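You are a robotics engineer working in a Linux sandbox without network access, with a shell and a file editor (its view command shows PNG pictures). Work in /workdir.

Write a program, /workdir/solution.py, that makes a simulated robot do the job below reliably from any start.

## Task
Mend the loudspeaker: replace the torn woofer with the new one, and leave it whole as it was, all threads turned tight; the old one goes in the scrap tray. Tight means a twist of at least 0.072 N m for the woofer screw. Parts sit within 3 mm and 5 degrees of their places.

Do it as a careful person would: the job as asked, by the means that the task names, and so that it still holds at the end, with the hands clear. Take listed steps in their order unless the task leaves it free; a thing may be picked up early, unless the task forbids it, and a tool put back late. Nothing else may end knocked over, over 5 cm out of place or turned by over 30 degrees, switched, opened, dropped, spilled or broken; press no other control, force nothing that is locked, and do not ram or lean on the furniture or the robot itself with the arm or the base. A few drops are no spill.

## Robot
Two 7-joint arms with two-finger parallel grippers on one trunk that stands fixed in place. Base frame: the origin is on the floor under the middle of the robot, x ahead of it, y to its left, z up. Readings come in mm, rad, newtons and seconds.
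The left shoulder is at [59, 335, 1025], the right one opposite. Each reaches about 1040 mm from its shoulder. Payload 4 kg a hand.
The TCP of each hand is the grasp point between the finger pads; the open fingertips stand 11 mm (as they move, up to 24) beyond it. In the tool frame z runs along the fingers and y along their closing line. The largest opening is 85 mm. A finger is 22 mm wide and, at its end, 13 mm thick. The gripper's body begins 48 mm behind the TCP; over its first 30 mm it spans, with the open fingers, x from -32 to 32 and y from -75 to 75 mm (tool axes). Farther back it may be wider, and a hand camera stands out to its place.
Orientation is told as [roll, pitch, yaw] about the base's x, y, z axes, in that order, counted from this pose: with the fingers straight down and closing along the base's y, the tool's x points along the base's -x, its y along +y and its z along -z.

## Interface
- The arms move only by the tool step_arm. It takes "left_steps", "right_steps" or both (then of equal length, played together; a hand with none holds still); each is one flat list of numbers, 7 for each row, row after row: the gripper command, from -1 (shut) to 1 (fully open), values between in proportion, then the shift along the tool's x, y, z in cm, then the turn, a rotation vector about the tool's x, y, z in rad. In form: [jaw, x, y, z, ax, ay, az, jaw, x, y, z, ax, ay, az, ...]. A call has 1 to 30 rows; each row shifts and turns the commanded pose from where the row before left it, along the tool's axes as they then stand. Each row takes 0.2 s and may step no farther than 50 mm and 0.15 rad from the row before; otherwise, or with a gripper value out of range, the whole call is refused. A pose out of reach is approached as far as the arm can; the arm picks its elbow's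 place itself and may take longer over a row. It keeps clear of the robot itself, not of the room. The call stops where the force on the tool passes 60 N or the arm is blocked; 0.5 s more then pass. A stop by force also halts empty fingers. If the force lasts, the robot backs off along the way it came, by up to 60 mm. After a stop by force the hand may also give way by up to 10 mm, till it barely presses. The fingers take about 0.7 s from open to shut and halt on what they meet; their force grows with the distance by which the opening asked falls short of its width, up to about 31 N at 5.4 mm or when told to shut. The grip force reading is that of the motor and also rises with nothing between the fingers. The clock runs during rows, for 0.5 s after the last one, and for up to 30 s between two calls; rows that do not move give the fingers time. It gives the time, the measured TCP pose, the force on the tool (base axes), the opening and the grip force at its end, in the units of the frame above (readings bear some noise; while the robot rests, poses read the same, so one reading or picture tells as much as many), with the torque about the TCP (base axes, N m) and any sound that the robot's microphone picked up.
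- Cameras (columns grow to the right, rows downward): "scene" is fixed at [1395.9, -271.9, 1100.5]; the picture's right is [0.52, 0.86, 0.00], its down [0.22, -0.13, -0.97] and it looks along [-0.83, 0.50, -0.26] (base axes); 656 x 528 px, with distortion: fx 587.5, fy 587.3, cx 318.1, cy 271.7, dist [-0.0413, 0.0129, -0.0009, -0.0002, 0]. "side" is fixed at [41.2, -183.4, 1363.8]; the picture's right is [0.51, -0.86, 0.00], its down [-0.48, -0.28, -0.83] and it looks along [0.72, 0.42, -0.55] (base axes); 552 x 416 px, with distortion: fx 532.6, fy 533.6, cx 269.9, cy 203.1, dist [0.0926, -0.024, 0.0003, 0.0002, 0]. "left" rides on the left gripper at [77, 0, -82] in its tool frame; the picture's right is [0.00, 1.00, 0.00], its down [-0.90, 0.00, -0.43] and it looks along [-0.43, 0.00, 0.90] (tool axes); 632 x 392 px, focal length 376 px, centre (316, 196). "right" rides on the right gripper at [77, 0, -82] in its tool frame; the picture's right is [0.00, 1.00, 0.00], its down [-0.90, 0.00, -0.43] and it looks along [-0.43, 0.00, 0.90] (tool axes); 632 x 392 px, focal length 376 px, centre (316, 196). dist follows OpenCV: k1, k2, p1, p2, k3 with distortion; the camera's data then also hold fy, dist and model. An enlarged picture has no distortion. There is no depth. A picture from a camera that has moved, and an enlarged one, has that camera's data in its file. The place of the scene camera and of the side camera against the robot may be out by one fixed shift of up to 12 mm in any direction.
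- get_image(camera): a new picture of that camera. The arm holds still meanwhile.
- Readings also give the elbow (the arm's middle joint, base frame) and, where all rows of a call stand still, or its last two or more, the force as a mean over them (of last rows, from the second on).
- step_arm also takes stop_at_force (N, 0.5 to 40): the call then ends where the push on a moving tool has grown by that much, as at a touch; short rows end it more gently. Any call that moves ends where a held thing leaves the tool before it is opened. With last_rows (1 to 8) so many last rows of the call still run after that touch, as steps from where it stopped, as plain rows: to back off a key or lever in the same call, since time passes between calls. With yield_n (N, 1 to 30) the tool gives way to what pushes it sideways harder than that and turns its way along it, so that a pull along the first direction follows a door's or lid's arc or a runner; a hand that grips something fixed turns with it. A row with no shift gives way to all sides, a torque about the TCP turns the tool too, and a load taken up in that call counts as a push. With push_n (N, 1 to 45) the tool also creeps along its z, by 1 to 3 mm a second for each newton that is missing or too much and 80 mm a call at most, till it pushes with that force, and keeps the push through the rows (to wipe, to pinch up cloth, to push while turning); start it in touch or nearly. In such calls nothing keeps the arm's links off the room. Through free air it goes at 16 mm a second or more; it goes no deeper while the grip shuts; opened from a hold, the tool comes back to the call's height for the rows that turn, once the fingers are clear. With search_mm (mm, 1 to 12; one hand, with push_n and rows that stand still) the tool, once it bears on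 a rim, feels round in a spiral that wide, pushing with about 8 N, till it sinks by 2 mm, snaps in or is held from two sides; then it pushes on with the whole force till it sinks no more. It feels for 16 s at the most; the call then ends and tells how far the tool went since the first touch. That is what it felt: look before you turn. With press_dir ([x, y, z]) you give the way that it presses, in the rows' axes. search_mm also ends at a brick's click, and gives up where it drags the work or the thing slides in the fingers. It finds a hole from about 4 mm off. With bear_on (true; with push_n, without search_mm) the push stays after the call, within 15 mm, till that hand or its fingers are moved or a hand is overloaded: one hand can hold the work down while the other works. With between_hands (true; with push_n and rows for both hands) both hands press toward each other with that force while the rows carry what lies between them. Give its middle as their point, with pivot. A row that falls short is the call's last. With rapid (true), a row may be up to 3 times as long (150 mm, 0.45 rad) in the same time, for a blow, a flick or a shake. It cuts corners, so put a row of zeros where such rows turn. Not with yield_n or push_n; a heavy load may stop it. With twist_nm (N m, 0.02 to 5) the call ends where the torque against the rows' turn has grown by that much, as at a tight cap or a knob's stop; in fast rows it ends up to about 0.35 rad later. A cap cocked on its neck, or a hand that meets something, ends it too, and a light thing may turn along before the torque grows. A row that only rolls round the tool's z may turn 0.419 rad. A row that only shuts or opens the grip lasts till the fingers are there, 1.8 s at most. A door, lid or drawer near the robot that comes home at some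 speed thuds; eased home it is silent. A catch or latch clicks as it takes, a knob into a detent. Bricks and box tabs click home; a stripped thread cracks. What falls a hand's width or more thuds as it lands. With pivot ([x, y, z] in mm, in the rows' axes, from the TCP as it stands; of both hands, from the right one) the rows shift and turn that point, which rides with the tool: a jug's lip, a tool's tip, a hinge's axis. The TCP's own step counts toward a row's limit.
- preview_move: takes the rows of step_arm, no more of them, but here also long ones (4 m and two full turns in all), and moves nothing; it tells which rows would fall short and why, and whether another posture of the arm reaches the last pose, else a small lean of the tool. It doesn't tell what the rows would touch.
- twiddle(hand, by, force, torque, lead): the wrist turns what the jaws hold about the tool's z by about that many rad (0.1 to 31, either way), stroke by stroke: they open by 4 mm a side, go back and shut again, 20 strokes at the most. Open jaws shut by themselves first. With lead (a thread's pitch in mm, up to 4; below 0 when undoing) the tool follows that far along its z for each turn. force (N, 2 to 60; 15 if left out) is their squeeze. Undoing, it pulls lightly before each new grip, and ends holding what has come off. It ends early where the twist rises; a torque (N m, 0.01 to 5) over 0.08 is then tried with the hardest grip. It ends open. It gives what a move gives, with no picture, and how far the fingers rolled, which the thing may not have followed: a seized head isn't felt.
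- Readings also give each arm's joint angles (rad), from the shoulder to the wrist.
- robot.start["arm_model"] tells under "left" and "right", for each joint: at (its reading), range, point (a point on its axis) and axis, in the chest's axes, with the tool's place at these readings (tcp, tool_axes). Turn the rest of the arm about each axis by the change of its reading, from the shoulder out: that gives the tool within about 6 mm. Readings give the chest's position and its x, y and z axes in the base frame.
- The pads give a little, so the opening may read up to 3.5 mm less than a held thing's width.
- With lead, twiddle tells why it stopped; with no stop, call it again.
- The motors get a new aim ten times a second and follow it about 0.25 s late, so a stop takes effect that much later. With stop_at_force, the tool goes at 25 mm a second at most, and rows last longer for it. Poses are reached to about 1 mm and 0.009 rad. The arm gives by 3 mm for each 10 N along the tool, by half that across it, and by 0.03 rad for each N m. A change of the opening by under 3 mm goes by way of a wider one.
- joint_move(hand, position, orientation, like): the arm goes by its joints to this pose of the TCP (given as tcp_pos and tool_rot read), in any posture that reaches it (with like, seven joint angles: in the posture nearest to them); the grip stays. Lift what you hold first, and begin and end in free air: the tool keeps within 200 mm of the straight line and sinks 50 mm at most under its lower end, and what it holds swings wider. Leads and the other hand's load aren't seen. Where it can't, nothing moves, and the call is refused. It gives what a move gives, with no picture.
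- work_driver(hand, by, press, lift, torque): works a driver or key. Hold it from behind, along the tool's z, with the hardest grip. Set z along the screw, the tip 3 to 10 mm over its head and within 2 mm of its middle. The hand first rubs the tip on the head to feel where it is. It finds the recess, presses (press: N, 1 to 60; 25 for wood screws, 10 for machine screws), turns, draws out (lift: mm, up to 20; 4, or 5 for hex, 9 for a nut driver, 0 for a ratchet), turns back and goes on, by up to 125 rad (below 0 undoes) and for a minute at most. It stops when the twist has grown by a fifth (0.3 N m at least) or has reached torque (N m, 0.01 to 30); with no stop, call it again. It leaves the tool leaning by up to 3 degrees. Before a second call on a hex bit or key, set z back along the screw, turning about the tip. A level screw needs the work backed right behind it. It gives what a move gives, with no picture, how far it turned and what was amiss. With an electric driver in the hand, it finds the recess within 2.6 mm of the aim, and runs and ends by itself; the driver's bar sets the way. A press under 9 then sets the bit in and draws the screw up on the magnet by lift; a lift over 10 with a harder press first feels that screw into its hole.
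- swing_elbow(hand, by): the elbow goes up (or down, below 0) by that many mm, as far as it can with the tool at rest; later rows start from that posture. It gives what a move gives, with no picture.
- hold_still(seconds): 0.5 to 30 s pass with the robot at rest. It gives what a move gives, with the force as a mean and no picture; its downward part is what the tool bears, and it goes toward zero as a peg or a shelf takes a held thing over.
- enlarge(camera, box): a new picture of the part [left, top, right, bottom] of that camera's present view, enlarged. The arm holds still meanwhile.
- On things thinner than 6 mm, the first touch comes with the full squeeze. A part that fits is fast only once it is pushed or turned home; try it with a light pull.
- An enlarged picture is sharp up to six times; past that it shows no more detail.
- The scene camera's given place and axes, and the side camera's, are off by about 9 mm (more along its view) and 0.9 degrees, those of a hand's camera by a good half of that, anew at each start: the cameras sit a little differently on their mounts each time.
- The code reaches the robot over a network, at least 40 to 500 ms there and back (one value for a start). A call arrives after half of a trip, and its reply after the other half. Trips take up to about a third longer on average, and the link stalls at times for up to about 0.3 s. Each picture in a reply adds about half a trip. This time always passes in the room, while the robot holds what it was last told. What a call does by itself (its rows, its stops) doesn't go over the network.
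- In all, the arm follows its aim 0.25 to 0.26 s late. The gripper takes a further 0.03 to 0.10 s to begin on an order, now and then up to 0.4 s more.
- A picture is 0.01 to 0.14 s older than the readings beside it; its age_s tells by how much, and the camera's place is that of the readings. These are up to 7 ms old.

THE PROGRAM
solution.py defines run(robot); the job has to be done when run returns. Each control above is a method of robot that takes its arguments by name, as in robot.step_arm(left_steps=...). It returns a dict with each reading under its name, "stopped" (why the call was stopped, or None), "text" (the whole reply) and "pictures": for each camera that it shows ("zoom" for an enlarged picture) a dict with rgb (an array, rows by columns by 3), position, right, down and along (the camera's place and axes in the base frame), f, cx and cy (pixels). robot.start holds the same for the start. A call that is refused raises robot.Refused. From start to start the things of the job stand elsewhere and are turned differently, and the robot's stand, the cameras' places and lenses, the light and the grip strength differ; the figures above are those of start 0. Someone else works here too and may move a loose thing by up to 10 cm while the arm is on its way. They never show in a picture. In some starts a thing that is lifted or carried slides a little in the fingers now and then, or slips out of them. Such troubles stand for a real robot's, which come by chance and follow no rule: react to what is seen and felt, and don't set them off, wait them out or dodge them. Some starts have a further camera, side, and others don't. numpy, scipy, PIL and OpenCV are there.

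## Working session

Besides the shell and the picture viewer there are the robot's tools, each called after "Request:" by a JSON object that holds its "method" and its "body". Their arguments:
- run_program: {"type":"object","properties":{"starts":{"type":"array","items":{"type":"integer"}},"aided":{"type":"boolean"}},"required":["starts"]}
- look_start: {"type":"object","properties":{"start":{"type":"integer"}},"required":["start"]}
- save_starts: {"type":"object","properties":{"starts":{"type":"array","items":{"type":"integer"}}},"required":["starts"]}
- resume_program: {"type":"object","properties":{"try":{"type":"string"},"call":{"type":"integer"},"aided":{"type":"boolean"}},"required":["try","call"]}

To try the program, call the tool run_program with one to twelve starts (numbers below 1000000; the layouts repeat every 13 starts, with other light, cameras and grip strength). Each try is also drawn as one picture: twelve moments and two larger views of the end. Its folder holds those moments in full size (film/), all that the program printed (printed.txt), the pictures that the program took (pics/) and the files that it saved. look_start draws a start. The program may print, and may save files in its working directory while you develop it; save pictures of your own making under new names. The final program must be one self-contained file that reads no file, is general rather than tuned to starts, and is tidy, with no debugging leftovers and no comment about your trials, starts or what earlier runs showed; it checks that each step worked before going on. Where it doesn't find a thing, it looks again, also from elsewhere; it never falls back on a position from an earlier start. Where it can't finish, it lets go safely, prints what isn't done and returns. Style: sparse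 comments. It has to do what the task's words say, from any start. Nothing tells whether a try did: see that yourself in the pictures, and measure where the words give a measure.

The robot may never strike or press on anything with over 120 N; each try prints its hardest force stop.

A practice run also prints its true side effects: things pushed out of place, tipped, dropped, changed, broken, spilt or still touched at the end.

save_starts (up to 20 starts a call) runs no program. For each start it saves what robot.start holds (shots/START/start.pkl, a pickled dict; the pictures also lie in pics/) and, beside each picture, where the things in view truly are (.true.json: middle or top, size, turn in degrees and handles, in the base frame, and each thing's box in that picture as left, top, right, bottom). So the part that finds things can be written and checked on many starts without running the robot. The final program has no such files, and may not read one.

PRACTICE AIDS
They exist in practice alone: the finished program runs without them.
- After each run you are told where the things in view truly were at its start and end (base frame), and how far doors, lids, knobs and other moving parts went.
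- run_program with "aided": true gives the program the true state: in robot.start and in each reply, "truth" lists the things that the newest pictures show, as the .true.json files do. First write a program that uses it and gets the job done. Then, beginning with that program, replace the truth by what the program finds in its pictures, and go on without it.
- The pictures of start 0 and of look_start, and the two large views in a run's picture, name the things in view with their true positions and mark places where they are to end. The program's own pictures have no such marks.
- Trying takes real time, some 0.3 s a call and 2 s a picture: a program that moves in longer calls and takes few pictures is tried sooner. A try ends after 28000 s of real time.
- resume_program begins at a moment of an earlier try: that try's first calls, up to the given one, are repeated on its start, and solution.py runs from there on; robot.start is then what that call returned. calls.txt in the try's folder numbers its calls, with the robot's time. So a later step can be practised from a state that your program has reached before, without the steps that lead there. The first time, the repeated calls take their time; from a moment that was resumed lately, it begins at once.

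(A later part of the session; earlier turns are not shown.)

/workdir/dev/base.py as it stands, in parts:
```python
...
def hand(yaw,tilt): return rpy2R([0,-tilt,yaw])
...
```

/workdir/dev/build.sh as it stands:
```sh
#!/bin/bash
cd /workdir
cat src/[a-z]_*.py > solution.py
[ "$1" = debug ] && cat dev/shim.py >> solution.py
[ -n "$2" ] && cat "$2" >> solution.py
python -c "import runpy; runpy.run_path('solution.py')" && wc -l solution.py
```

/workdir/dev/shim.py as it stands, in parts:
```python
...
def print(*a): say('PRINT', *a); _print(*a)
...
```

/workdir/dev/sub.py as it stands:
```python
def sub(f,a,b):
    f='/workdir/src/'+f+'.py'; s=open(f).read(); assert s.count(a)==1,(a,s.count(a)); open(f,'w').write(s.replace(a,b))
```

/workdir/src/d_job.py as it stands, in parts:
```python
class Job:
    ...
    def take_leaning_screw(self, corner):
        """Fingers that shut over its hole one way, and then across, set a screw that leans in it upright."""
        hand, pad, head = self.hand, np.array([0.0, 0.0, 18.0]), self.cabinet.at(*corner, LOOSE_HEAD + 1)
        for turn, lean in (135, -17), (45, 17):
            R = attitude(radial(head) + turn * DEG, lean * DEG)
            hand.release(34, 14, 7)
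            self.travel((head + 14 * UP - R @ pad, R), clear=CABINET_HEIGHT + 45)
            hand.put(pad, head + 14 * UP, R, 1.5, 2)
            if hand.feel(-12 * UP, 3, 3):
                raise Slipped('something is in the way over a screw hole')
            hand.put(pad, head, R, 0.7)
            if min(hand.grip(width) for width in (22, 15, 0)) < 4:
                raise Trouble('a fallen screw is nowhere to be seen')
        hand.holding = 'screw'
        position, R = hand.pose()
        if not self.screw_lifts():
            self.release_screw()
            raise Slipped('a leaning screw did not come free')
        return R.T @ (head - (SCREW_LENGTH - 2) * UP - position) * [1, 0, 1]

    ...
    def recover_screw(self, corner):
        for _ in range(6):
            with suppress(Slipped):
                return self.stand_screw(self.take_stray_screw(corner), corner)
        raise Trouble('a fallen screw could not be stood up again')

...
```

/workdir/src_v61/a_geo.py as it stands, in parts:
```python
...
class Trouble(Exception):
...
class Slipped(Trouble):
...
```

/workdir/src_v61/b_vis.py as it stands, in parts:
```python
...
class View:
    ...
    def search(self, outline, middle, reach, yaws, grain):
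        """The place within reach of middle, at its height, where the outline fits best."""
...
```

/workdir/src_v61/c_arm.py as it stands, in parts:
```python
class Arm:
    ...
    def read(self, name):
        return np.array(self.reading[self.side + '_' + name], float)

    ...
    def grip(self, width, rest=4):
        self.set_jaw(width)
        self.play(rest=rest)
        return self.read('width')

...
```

Request:
{"method": "run_program", "body": {"starts": [352,353,354,355,356,357], "aided": true}}

```text
start 352: the program ran to its end; ended at 588 s after 312 calls; force stops 0; side effects: none; picture: runs/065_start352/film.png
truly, at the start (base frame, mm): spare loudspeaker middle [634.0, 93.0, 806.0], turned 2.0 degrees; new woofer middle [437.0, -4.0, 773.0], turned 90.0 degrees; woofer screw middle [597.0, 13.0, 867.0], turned 2.0 degrees; woofer screw middle [595.0, 91.0, 867.0], turned 2.0 degrees; woofer screw middle [675.0, 15.0, 867.0], turned 2.0 degrees; woofer screw middle [673.0, 93.0, 867.0], turned 2.0 degrees; torn woofer middle [635.0, 53.0, 853.0], turned 2.0 degrees; scrap tray top [835.0, 25.0, 744.0], turned 0.0 degrees; cross screwdriver middle [445.0, 238.0, 841.0], turned 5.0 degrees; electric cross screwdriver middle [362.0, 232.0, 899.0], turned 5.0 degrees; way bar (green end pushed in: it drives in; red: o middle [361.0, 237.0, 848.0], slid to -5.0 (shut -5.0, open 5.0); electric cross screwdriver shaft middle [362.0, 231.0, 795.0], turned to -0.0 degrees (shut 0.0, open 360.0); tool block middle [404.0, 235.0, 775.0], turned 5.0 degrees; leaflet middle [816.0, 370.0, 873.0], turned -6.0 degrees
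truly, at the end (base frame, mm): spare loudspeaker middle [634.0, 93.0, 806.0], turned 2.0 degrees; new woofer middle [437.0, -4.0, 773.0], turned 90.0 degrees; woofer screw middle [597.0, 13.0, 872.0], turned 41.0 degrees; woofer screw middle [577.0, 189.0, 878.0], turned -140.0 degrees; woofer screw middle [675.0, 18.0, 873.0], turned 151.0 degrees; woofer screw middle [685.0, 190.0, 878.0], turned -150.0 degrees; torn woofer middle [635.0, 53.0, 853.0], turned 1.0 degrees; scrap tray top [835.0, 25.0, 744.0], turned 0.0 degrees; scrap tray middle [835.0, 25.0, 755.0], turned 0.0 degrees; cross screwdriver middle [445.0, 238.0, 841.0], turned 5.0 degrees; screw stand middle [855.0, 183.0, 746.0], turned -7.0 degrees; electric cross screwdriver middle [361.0, 231.0, 899.0], turned 5.0 degrees; way bar (green end pushed in: it drives in; red: o middle [360.0, 236.0, 848.0], slid to -5.0 (shut -5.0, open 5.0); leaflet middle [816.0, 370.0, 873.0], turned -6.0 degrees; tool block middle [404.0, 235.0, 775.0], turned 5.0 degrees; electric cross screwdriver shaft middle [361.0, 231.0, 795.0], turned to 17784.6 degrees (shut 0.0, open 360.0)
truly, parts that move: way bar (green end pushed in: it drives in; red: o slides from -5 (shut) to 5 (open) mm: -5 at the start, -5 to -5 on the way, -5 at the end; electric cross screwdriver shaft turns from 0 (shut) to 360 (open) degrees: -0 at the start, -0 to 17784.7 on the way, 17784.6 at the end
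stopped: a fallen screw is nowhere to be seen. Not done:  lean test, scrap old woofer, fit new woofer, put in screws, tighten screws, put back driver

start 353: the program ran to its end; ended at 651 s after 409 calls; force stops 0; side effects: none; picture: runs/065_start353/film.png
truly, at the start (base frame, mm): spare loudspeaker middle [627.0, 62.0, 806.0], turned 3.0 degrees; new woofer middle [450.0, 13.0, 773.0], turned 150.0 degrees; woofer screw middle [593.0, -19.0, 867.0], turned 3.0 degrees; woofer screw middle [589.0, 59.0, 867.0], turned 3.0 degrees; woofer screw middle [671.0, -15.0, 867.0], turned 3.0 degrees; woofer screw middle [666.0, 63.0, 867.0], turned 3.0 degrees; torn woofer middle [630.0, 22.0, 853.0], turned 3.0 degrees; scrap tray top [835.0, 25.0, 744.0], turned 0.0 degrees; electric cross screwdriver middle [353.0, 166.0, 899.0], turned 34.0 degrees; cross screwdriver middle [423.0, 211.0, 841.0], turned 34.0 degrees; way bar (green end pushed in: it drives in; red: o middle [350.0, 169.0, 848.0], slid to -5.0 (shut -5.0, open 5.0); electric cross screwdriver shaft middle [353.0, 165.0, 795.0], turned to -0.0 degrees (shut 0.0, open 360.0); tool block middle [388.0, 188.0, 775.0], turned 34.0 degrees
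truly, at the end (base frame, mm): spare loudspeaker middle [628.0, 61.0, 806.0], turned 3.0 degrees; new woofer middle [450.0, 13.0, 773.0], turned 150.0 degrees; woofer screw middle [570.0, 104.0, 878.0], turned 38.0 degrees; woofer screw middle [568.0, 154.0, 878.0], turned -177.0 degrees; woofer screw middle [679.0, 109.0, 878.0], turned 8.0 degrees; woofer screw middle [677.0, 160.0, 878.0], turned 113.0 degrees; torn woofer middle [631.0, 21.0, 853.0], turned 3.0 degrees; scrap tray top [835.0, 25.0, 744.0], turned 0.0 degrees; cross screwdriver middle [423.0, 210.0, 841.0], turned 34.0 degrees; electric cross screwdriver middle [351.0, 163.0, 899.0], turned 34.0 degrees; way bar (green end pushed in: it drives in; red: o middle [349.0, 168.0, 848.0], slid to -5.0 (shut -5.0, open 5.0); tool block middle [389.0, 188.0, 775.0], turned 34.0 degrees; electric cross screwdriver shaft middle [353.0, 164.0, 795.0], turned to 15764.6 degrees (shut 0.0, open 360.0); scrap tray middle [835.0, 25.0, 755.0], turned 0.0 degrees; screw stand middle [867.0, 182.0, 746.0], turned 4.0 degrees; leaflet middle [868.0, 351.0, 873.0], turned -7.0 degrees
truly, parts that move: way bar (green end pushed in: it drives in; red: o slides from -5 (shut) to 5 (open) mm: -5 at the start, -5 to -5 on the way, -5 at the end; electric cross screwdriver shaft turns from 0 (shut) to 360 (open) degrees: -0 at the start, -0.3 to 15764.6 on the way, 15764.6 at the end
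stopped: end of test. Not done:  lean test, scrap old woofer, fit new woofer, put in screws, tighten screws, put back driver

start 354: the program ran to its end; ended at 955 s after 675 calls; force stops 0; side effects: none; picture: runs/065_start354/film.png
truly, at the start (base frame, mm): spare loudspeaker middle [682.0, 142.0, 806.0], turned 0.0 degrees; new woofer middle [503.0, 65.0, 773.0], turned -152.0 degrees; woofer screw middle [643.0, 63.0, 867.0], turned 0.0 degrees; woofer screw middle [643.0, 141.0, 867.0], turned 0.0 degrees; woofer screw middle [721.0, 63.0, 867.0], turned 0.0 degrees; woofer screw middle [721.0, 141.0, 867.0], turned 0.0 degrees; torn woofer middle [682.0, 102.0, 853.0], turned 0.0 degrees; scrap tray top [885.0, 75.0, 744.0], turned 0.0 degrees; electric cross screwdriver middle [439.0, 231.0, 899.0], turned 22.0 degrees; way bar (green end pushed in: it drives in; red: o middle [438.0, 236.0, 848.0], slid to -5.0 (shut -5.0, open 5.0); cross screwdriver middle [517.0, 261.0, 841.0], turned 22.0 degrees; electric cross screwdriver shaft middle [439.0, 231.0, 795.0], turned to -0.0 degrees (shut 0.0, open 360.0); tool block middle [479.0, 246.0, 775.0], turned 22.0 degrees
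truly, at the end (base frame, mm): spare loudspeaker middle [683.0, 142.0, 806.0], turned 0.0 degrees; new woofer middle [503.0, 65.0, 773.0], turned -152.0 degrees; woofer screw middle [629.0, 188.0, 878.0], turned 39.0 degrees; woofer screw middle [629.0, 238.0, 878.0], turned -14.0 degrees; woofer screw middle [738.0, 187.0, 878.0], turned 28.0 degrees; woofer screw middle [739.0, 237.0, 878.0], turned -115.0 degrees; torn woofer middle [684.0, 101.0, 853.0], turned 0.0 degrees; scrap tray top [885.0, 75.0, 744.0], turned 0.0 degrees; cross screwdriver middle [517.0, 262.0, 841.0], turned 22.0 degrees; electric cross screwdriver middle [441.0, 231.0, 899.0], turned 22.0 degrees; way bar (green end pushed in: it drives in; red: o middle [438.0, 235.0, 849.0], slid to -5.0 (shut -5.0, open 5.0); tool block middle [479.0, 246.0, 775.0], turned 22.0 degrees; electric cross screwdriver shaft middle [439.0, 231.0, 795.0], turned to 16748.3 degrees (shut 0.0, open 360.0); leaflet middle [826.0, 439.0, 873.0], turned 6.0 degrees; scrap tray middle [885.0, 75.0, 755.0], turned 0.0 degrees; screw stand middle [904.0, 243.0, 746.0], turned 24.0 degrees
truly, parts that move: way bar (green end pushed in: it drives in; red: o slides from -5 (shut) to 5 (open) mm: -5 at the start, -5 to -5 on the way, -5 at the end; electric cross screwdriver shaft turns from 0 (shut) to 360 (open) degrees: -0 at the start, -0 to 16748.3 on the way, 16748.3 at the end
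stopped: end of test. Not done:  lean test, scrap old woofer, fit new woofer, put in screws, tighten screws, put back driver

start 355: the program ran to its end; ended at 566 s after 340 calls; force stops 0; side effects: none; picture: runs/065_start355/film.png
truly, at the start (base frame, mm): spare loudspeaker middle [633.0, 41.0, 806.0], turned -10.0 degrees; new woofer middle [409.0, -37.0, 773.0], turned -136.0 degrees; woofer screw middle [581.0, -30.0, 867.0], turned -10.0 degrees; woofer screw middle [594.0, 47.0, 867.0], turned -10.0 degrees; woofer screw middle [671.0, 34.0, 867.0], turned -10.0 degrees; torn woofer middle [626.0, 2.0, 853.0], turned -10.0 degrees; scrap tray top [835.0, -25.0, 744.0], turned 0.0 degrees; electric cross screwdriver middle [380.0, 166.0, 899.0], turned -2.0 degrees; cross screwdriver middle [463.0, 161.0, 841.0], turned -2.0 degrees; electric cross screwdriver shaft middle [380.0, 165.0, 795.0], turned to -0.0 degrees (shut 0.0, open 360.0); tool block middle [422.0, 163.0, 775.0], turned -2.0 degrees; leaflet middle [820.0, 363.0, 873.0], turned 14.0 degrees
truly, at the end (base frame, mm): spare loudspeaker middle [633.0, 41.0, 806.0], turned -10.0 degrees; new woofer middle [409.0, -37.0, 773.0], turned -136.0 degrees; woofer screw middle [585.0, -30.0, 874.0], turned 89.0 degrees; woofer screw middle [595.0, 145.0, 878.0], turned 63.0 degrees; woofer screw middle [695.0, 77.0, 878.0], turned -154.0 degrees; woofer screw middle [703.0, 126.0, 878.0], turned -4.0 degrees; torn woofer middle [626.0, 2.0, 853.0], turned -10.0 degrees; scrap tray top [835.0, -25.0, 744.0], turned 0.0 degrees; cross screwdriver middle [463.0, 161.0, 841.0], turned -2.0 degrees; electric cross screwdriver middle [380.0, 163.0, 899.0],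 turned -2.0 degrees; tool block middle [422.0, 163.0, 775.0], turned -2.0 degrees; electric cross screwdriver shaft middle [380.0, 165.0, 795.0], turned to 15570.5 degrees (shut 0.0, open 360.0); scrap tray middle [835.0, -25.0, 755.0], turned 0.0 degrees; screw stand middle [807.0, 106.0, 746.0], turned -2.0 degrees
truly, parts that move: electric cross screwdriver shaft turns from 0 (shut) to 360 (open) degrees: -0 at the start, -0 to 15570.6 on the way, 15570.5 at the end; way bar (green end pushed in: it drives in; red: o slides from -5 (shut) to 5 (open) mm: -5 at the start, -5 to -5 on the way, -5 at the end
stopped: a fallen screw is nowhere to be seen. Not done:  lean test, scrap old woofer, fit new woofer, put in screws, tighten screws, put back driver

start 356: the program ran to its end; ended at 603 s after 325 calls; force stops 0; side effects: none; picture: runs/065_start356/film.png
truly, at the start (base frame, mm): spare loudspeaker middle [567.0, -24.0, 806.0], turned -2.0 degrees; new woofer middle [325.0, -67.0, 773.0], turned -56.0 degrees; woofer screw middle [526.0, -102.0, 867.0], turned -2.0 degrees; woofer screw middle [528.0, -24.0, 867.0], turned -2.0 degrees; woofer screw middle [604.0, -105.0, 867.0], turned -2.0 degrees; woofer screw middle [606.0, -27.0, 867.0], turned -2.0 degrees; torn woofer middle [566.0, -64.0, 853.0], turned -2.0 degrees; scrap tray top [785.0, -75.0, 744.0], turned 0.0 degrees; electric cross screwdriver middle [302.0, 128.0, 899.0], turned -22.0 degrees; cross screwdriver middle [379.0, 96.0, 841.0], turned -22.0 degrees; way bar (green end pushed in: it drives in; red: o middle [304.0, 133.0, 848.0], slid to -5.0 (shut -5.0, open 5.0); electric cross screwdriver shaft middle [302.0, 128.0, 795.0], turned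 to -0.0 degrees (shut 0.0, open 360.0); tool block middle [341.0, 112.0, 775.0], turned -22.0 degrees; leaflet middle [692.0, 236.0, 873.0], turned -7.0 degrees
truly, at the end (base frame, mm): spare loudspeaker middle [567.0, -25.0, 806.0], turned -2.0 degrees; new woofer middle [325.0, -67.0, 773.0], turned -56.0 degrees; woofer screw middle [513.0, 22.0, 878.0], turned -102.0 degrees; woofer screw middle [515.0, 72.0, 878.0], turned 174.0 degrees; woofer screw middle [623.0, 18.0, 878.0], turned -91.0 degrees; woofer screw middle [627.0, 71.0, 878.0], turned 156.0 degrees; torn woofer middle [566.0, -65.0, 853.0], turned -3.0 degrees; scrap tray top [785.0, -75.0, 744.0], turned 0.0 degrees; cross screwdriver middle [380.0, 98.0, 841.0], turned -23.0 degrees; electric cross screwdriver middle [304.0, 127.0, 899.0], turned -21.0 degrees; way bar (green end pushed in: it drives in; red: o middle [304.0, 133.0, 848.0], slid to -5.0 (shut -5.0, open 5.0); tool block middle [341.0, 113.0, 775.0], turned -23.0 degrees; electric cross screwdriver shaft middle [302.0, 128.0, 795.0], turned to 18115.2 degrees (shut 0.0, open 360.0); leaflet middle [692.0, 236.0, 873.0], turned -7.0 degrees; screw stand middle [776.0, 64.0, 746.0], turned 0.0 degrees; scrap tray middle [785.0, -75.0, 755.0], turned 0.0 degrees
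truly, parts that move: way bar (green end pushed in: it drives in; red: o slides from -5 (shut) to 5 (open) mm: -5 at the start, -5 to -5 on the way, -5 at the end; electric cross screwdriver shaft turns from 0 (shut) to 360 (open) degrees: -0 at the start, -0 to 18115.3 on the way, 18115.2 at the end
stopped: end of test. Not done:  lean test, scrap old woofer, fit new woofer, put in screws, tighten screws, put back driver

start 357: the program ran to its end; ended at 692 s after 337 calls; force stops 0; side effects: none; picture: runs/065_start357/film.png
truly, at the start (base frame, mm): spare loudspeaker middle [639.0, 80.0, 806.0], turned 0.0 degrees; new woofer middle [441.0, 21.0, 773.0], turned -177.0 degrees; woofer screw middle [600.0, 1.0, 867.0], turned 0.0 degrees; woofer screw middle [600.0, 79.0, 867.0], turned 0.0 degrees; woofer screw middle [678.0, 1.0, 867.0], turned 0.0 degrees; woofer screw middle [678.0, 79.0, 867.0], turned 0.0 degrees; torn woofer middle [639.0, 40.0, 853.0], turned 0.0 degrees; scrap tray top [835.0, 25.0, 744.0], turned 0.0 degrees; electric cross screwdriver middle [379.0, 214.0, 899.0], turned -16.0 degrees; cross screwdriver middle [459.0, 191.0, 841.0], turned -16.0 degrees; way bar (green end pushed in: it drives in; red: o middle [380.0, 219.0, 848.0], slid to -5.0 (shut -5.0, open 5.0); electric cross screwdriver shaft middle [378.0, 214.0, 795.0], turned to -0.0 degrees (shut 0.0, open 360.0); tool block middle [419.0, 202.0, 775.0], turned -16.0 degrees
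truly, at the end (base frame, mm): spare loudspeaker middle [639.0, 80.0, 806.0], turned 0.0 degrees; new woofer middle [441.0, 21.0, 773.0], turned -177.0 degrees; woofer screw middle [586.0, 125.0, 878.0], turned 179.0 degrees; woofer screw middle [584.0, 174.0, 878.0], turned -80.0 degrees; woofer screw middle [695.0, 126.0, 878.0], turned 156.0 degrees; woofer screw middle [695.0, 176.0, 878.0], turned 145.0 degrees; torn woofer middle [640.0, 39.0, 853.0], turned 0.0 degrees; scrap tray top [835.0, 25.0, 744.0], turned 0.0 degrees; cross screwdriver middle [458.0, 190.0, 841.0], turned -16.0 degrees; electric cross screwdriver middle [377.0, 211.0, 899.0], turned -15.0 degrees; tool block middle [419.0, 202.0, 775.0], turned -16.0 degrees; electric cross screwdriver shaft middle [378.0, 214.0, 795.0], turned to 20106.0 degrees (shut 0.0, open 360.0); leaflet middle [731.0, 419.0, 873.0], turned -9.0 degrees; scrap tray middle [835.0, 25.0, 755.0], turned 0.0 degrees; screw stand middle [828.0, 234.0, 746.0], turned 18.0 degrees
truly, parts that move: way bar (green end pushed in: it drives in; red: o slides from -5 (shut) to 5 (open) mm: -5 at the start, -5 to -5 on the way, -5 at the end; electric cross screwdriver shaft turns from 0 (shut) to 360 (open) degrees: -0 at the start, -0 to 20106.4 on the way, 20106 at the end
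stopped: end of test. Not done:  lean test, scrap old woofer, fit new woofer, put in screws, tighten screws, put back driver
```

```bash
cd /workdir && for s in 352 353 354 355 356 357; do echo == $s; grep -E "^#DROP|^#RESULT|take_leaning_screw l 4 +\[|^# lean|screw_lifts.*TOUCH|^# cabinet" runs/065_start$s/log.txt | awk '/#DROP/{f=1} f' | python -c "
import sys,re
out=[];prev=''
for l in sys.stdin:
    if l.startswith('# cab'):
        if prev.startswith('#DROP') and 'not seen' in prev: out.append('tilts '+str([int(t) for t in re.findall(r'\], (\d+)\)',l) if int(t)>3]))
    elif l.startswith('#DROP'): out.append('\n'+l[11:].strip() if 'not seen' in l else 'u')
    elif 'take_leaning_screw l' in l: out.append('w'+re.search(r' w (\S+)',l)[1])
    elif 'TOUCH' in l: out.append('T')
    elif l.startswith('# lean'): out.append(re.sub(r'\s+',' ',re.sub(r'\(array.*\),','',l[2:])).strip())
    else: out.append(l[8:].strip())
    prev=l
print(' '.join(out))
"; done | cut -c1-260
```

```text
== 352

dir 174 not seen tilts [36] w34.0 w22.0 w14.8 w8.6 w33.9 w22.1 w15.2 w8.8 lean [ 0. -0. 0.] true 0) ok (-39, 39) u 
dir 29 not seen tilts [40] w33.7 w21.7 w14.6 w9.3 w34.1 w22.1 w14.8 w9.2 lean [-0. -0. 0.] true 38) slipped (39, 39) the screw did not stay upright lean [ 4.23 1.02 -0. ] true 5) recovered 
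dir 212 not seen tilts [61] w34.1 w22.6 w15.8 w0.1
== 353

dir 344 not seen tilts [52] w33.9 w21.9 w14.9 w8.9 w33.7 w22.2 w15.4 w9.1 lean [ 0. 0. -0.] true 11) slipped (-39, 39) the screw did not stay upright lean [-0. -0. 0.] true 3) recovered 
dir 266 not seen tilts [34] w34.1 w21.8 w14.8 w8.8 w33.4 w21.5 w14.5 w9.4 lean [-0. 0. 0.] true 17) slipped (39, 39) the screw did not stay upright lean [-0. -0. 0.] true 3) recovered u 
dir 235 not seen tilts [36] w33.9 w33.9 w21.8 w14.6 w9.2 w34.0 w22.2 w15.2 w9.1 lean [-6.64 -0.64 0. ] true 7) ok (39, -39) u 
dir 296 not seen tilts [36] w33.8 w21.8 w14.7 w8.9 w33.4 w21.5 w15.0 w9.0 lean [-4.65 -4.48 0. ] true 7) ok (-39, -39)
== 354

dir 301 not seen tilts [44] w33.9 w33.9 w22.0 w14.6 w9.3 w33.7 w22.2 w16.1 w6.1 T slipped (-39, 39) a leaning screw did not come free w34.1 w22.0 w14.7 w9.2 w33.7 w22.2 w15.8 w4.9 T lean [ 0. -0. 0.] true 84) lean [-0. 0. 0.] true 2) recovered u 
dir 104 not seen tilts [38] w33.7 w22.0 w14.8 w9.1 w33.9 w22.2 w14.7 w9.1 lean [-0. -0. 0.] true 32) slipped (39, 39) the screw did not stay upright lean [ 0. -0. 0.] true 3) recovered 
dir 15 not seen tilts [39] w33.8 w22.0 w15.0 w8.9 w33.8 w22.1 w15.9 w5.9 T slipped (39, -39) a leaning screw did not come free lean [-0. -0. 0.] true 3) recovered 
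dir 351 not seen tilts [58] w33.9 w22.2 w14.8 w9.1 w33.6 w22.0 w14.9 w9.2 lean [ 0. -0. 0.] true 43) slipped (-39, -39) the screw did not stay upright lean [ 0. -0. 0.] true 4) recovered
== 355

dir 190 not seen tilts [35] w34.1 w22.0 w14.8 w8.8 w33.9 w22.0 w14.7 w8.9 lean [ 0. -0. 0.] true 0) ok (-39, 39) 
dir 152 not seen tilts [37] w33.9 w22.1 w14.8 w8.7 w34.0 w21.9 w14.6 w9.2 lean [ 0. 0. -0.] true 18) slipped (39, 39) the screw did not stay upright lean [-7.34 -1.17 0. ] true 8) recovered 
dir 352 not seen tilts [37] w34.2 w21.9 w14.9 w9.6 w33.4 w21.5 w14.8 w9.3 lean [-0. -0. 0.] true 39) slipped (39, -39) the screw did not stay upright lean [-0. -0. 0.] true 3) recovered 
dir 133 not seen tilts [35] w34.2 w22.1 w14.7 w8.8 w33.8 w21.6 w15.0 w0.0
== 356

dir 79 not seen tilts [34] w34.2 w22.2 w14.8 w8.8 w34.0 w22.2 w15.1 w9.0 lean [ 5.53 1.72 -0. ] true 6) ok (-39, 39) 
dir 253 not seen tilts [35] w33.7 w21.7 w15.2 w8.8 w33.7 w21.6 w14.6 w8.7 lean [ 0. 0. -0.] true 4) ok (39, 39) 
dir 326 not seen tilts [42] w34.2 w34.2 w21.5 w14.7 w9.1 w34.0 w21.9 w14.6 w9.3 lean [-4.19 -0.03 0. ] true 5) ok (39, -39) 
dir 186 not seen tilts [36] w34.0 w21.9 w14.9 w9.5 w34.0 w21.9 w14.7 w8.8 lean [ 0. 0. -0.] true 34) slipped (-39, -39) the screw did not stay upright lean [-0. -0. 0.] true 1) recovered
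== 357

dir 86 not seen tilts [18] w33.9 w22.3 w14.9 w8.6 w33.9 w21.8 w15.0 w8.7 lean [-0. -0. 0.] true 0) ok (-39, 39) u 
dir 29 not seen tilts [37] w33.9 w21.7 w14.5 w8.7 w33.7 w21.8 w14.8 w8.9 T slipped (39, 39) a leaning screw did not come free T lean [-0. -0. 0.] true 1) recovered 
dir 251 not seen tilts [35] w33.8 w22.0 w14.7 w9.6 w33.8 w21.9 w14.6 w9.3 lean [-3.94 5.47 0. ] true 10) ok (39, -39) 
dir 332 not seen tilts [51] w33.5 w22.0 w14.8 w9.0 w33.5 w21.4 w14.9 w9.1 lean [-6.21 -0.11 0. ] true 10) ok (-39, -39)
```

```bash
cd /workdir && python - <<'E'
exec(open('/workdir/dev/sub.py').read())
sub('d_job','''            if min(hand.grip(width) for width in (22, 15, 0)) < 4:
                raise Trouble('a fallen screw is nowhere to be seen')
''','''            for width in (22, 15, 0):
                hand.grip(width)
            if hand.read('width') < 4:
                raise Slipped('no screw leans in the hole')
''')
sub('d_job','''        raise Trouble('a fallen screw could not be stood up again')''','''        raise Trouble('a fallen screw could not be found and stood up again')''')
E
awk 'length>120' src/*.py; rm -rf src_v66; cp -r src src_v66; dev/build.sh debug
```

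```text
1400 solution.py
```

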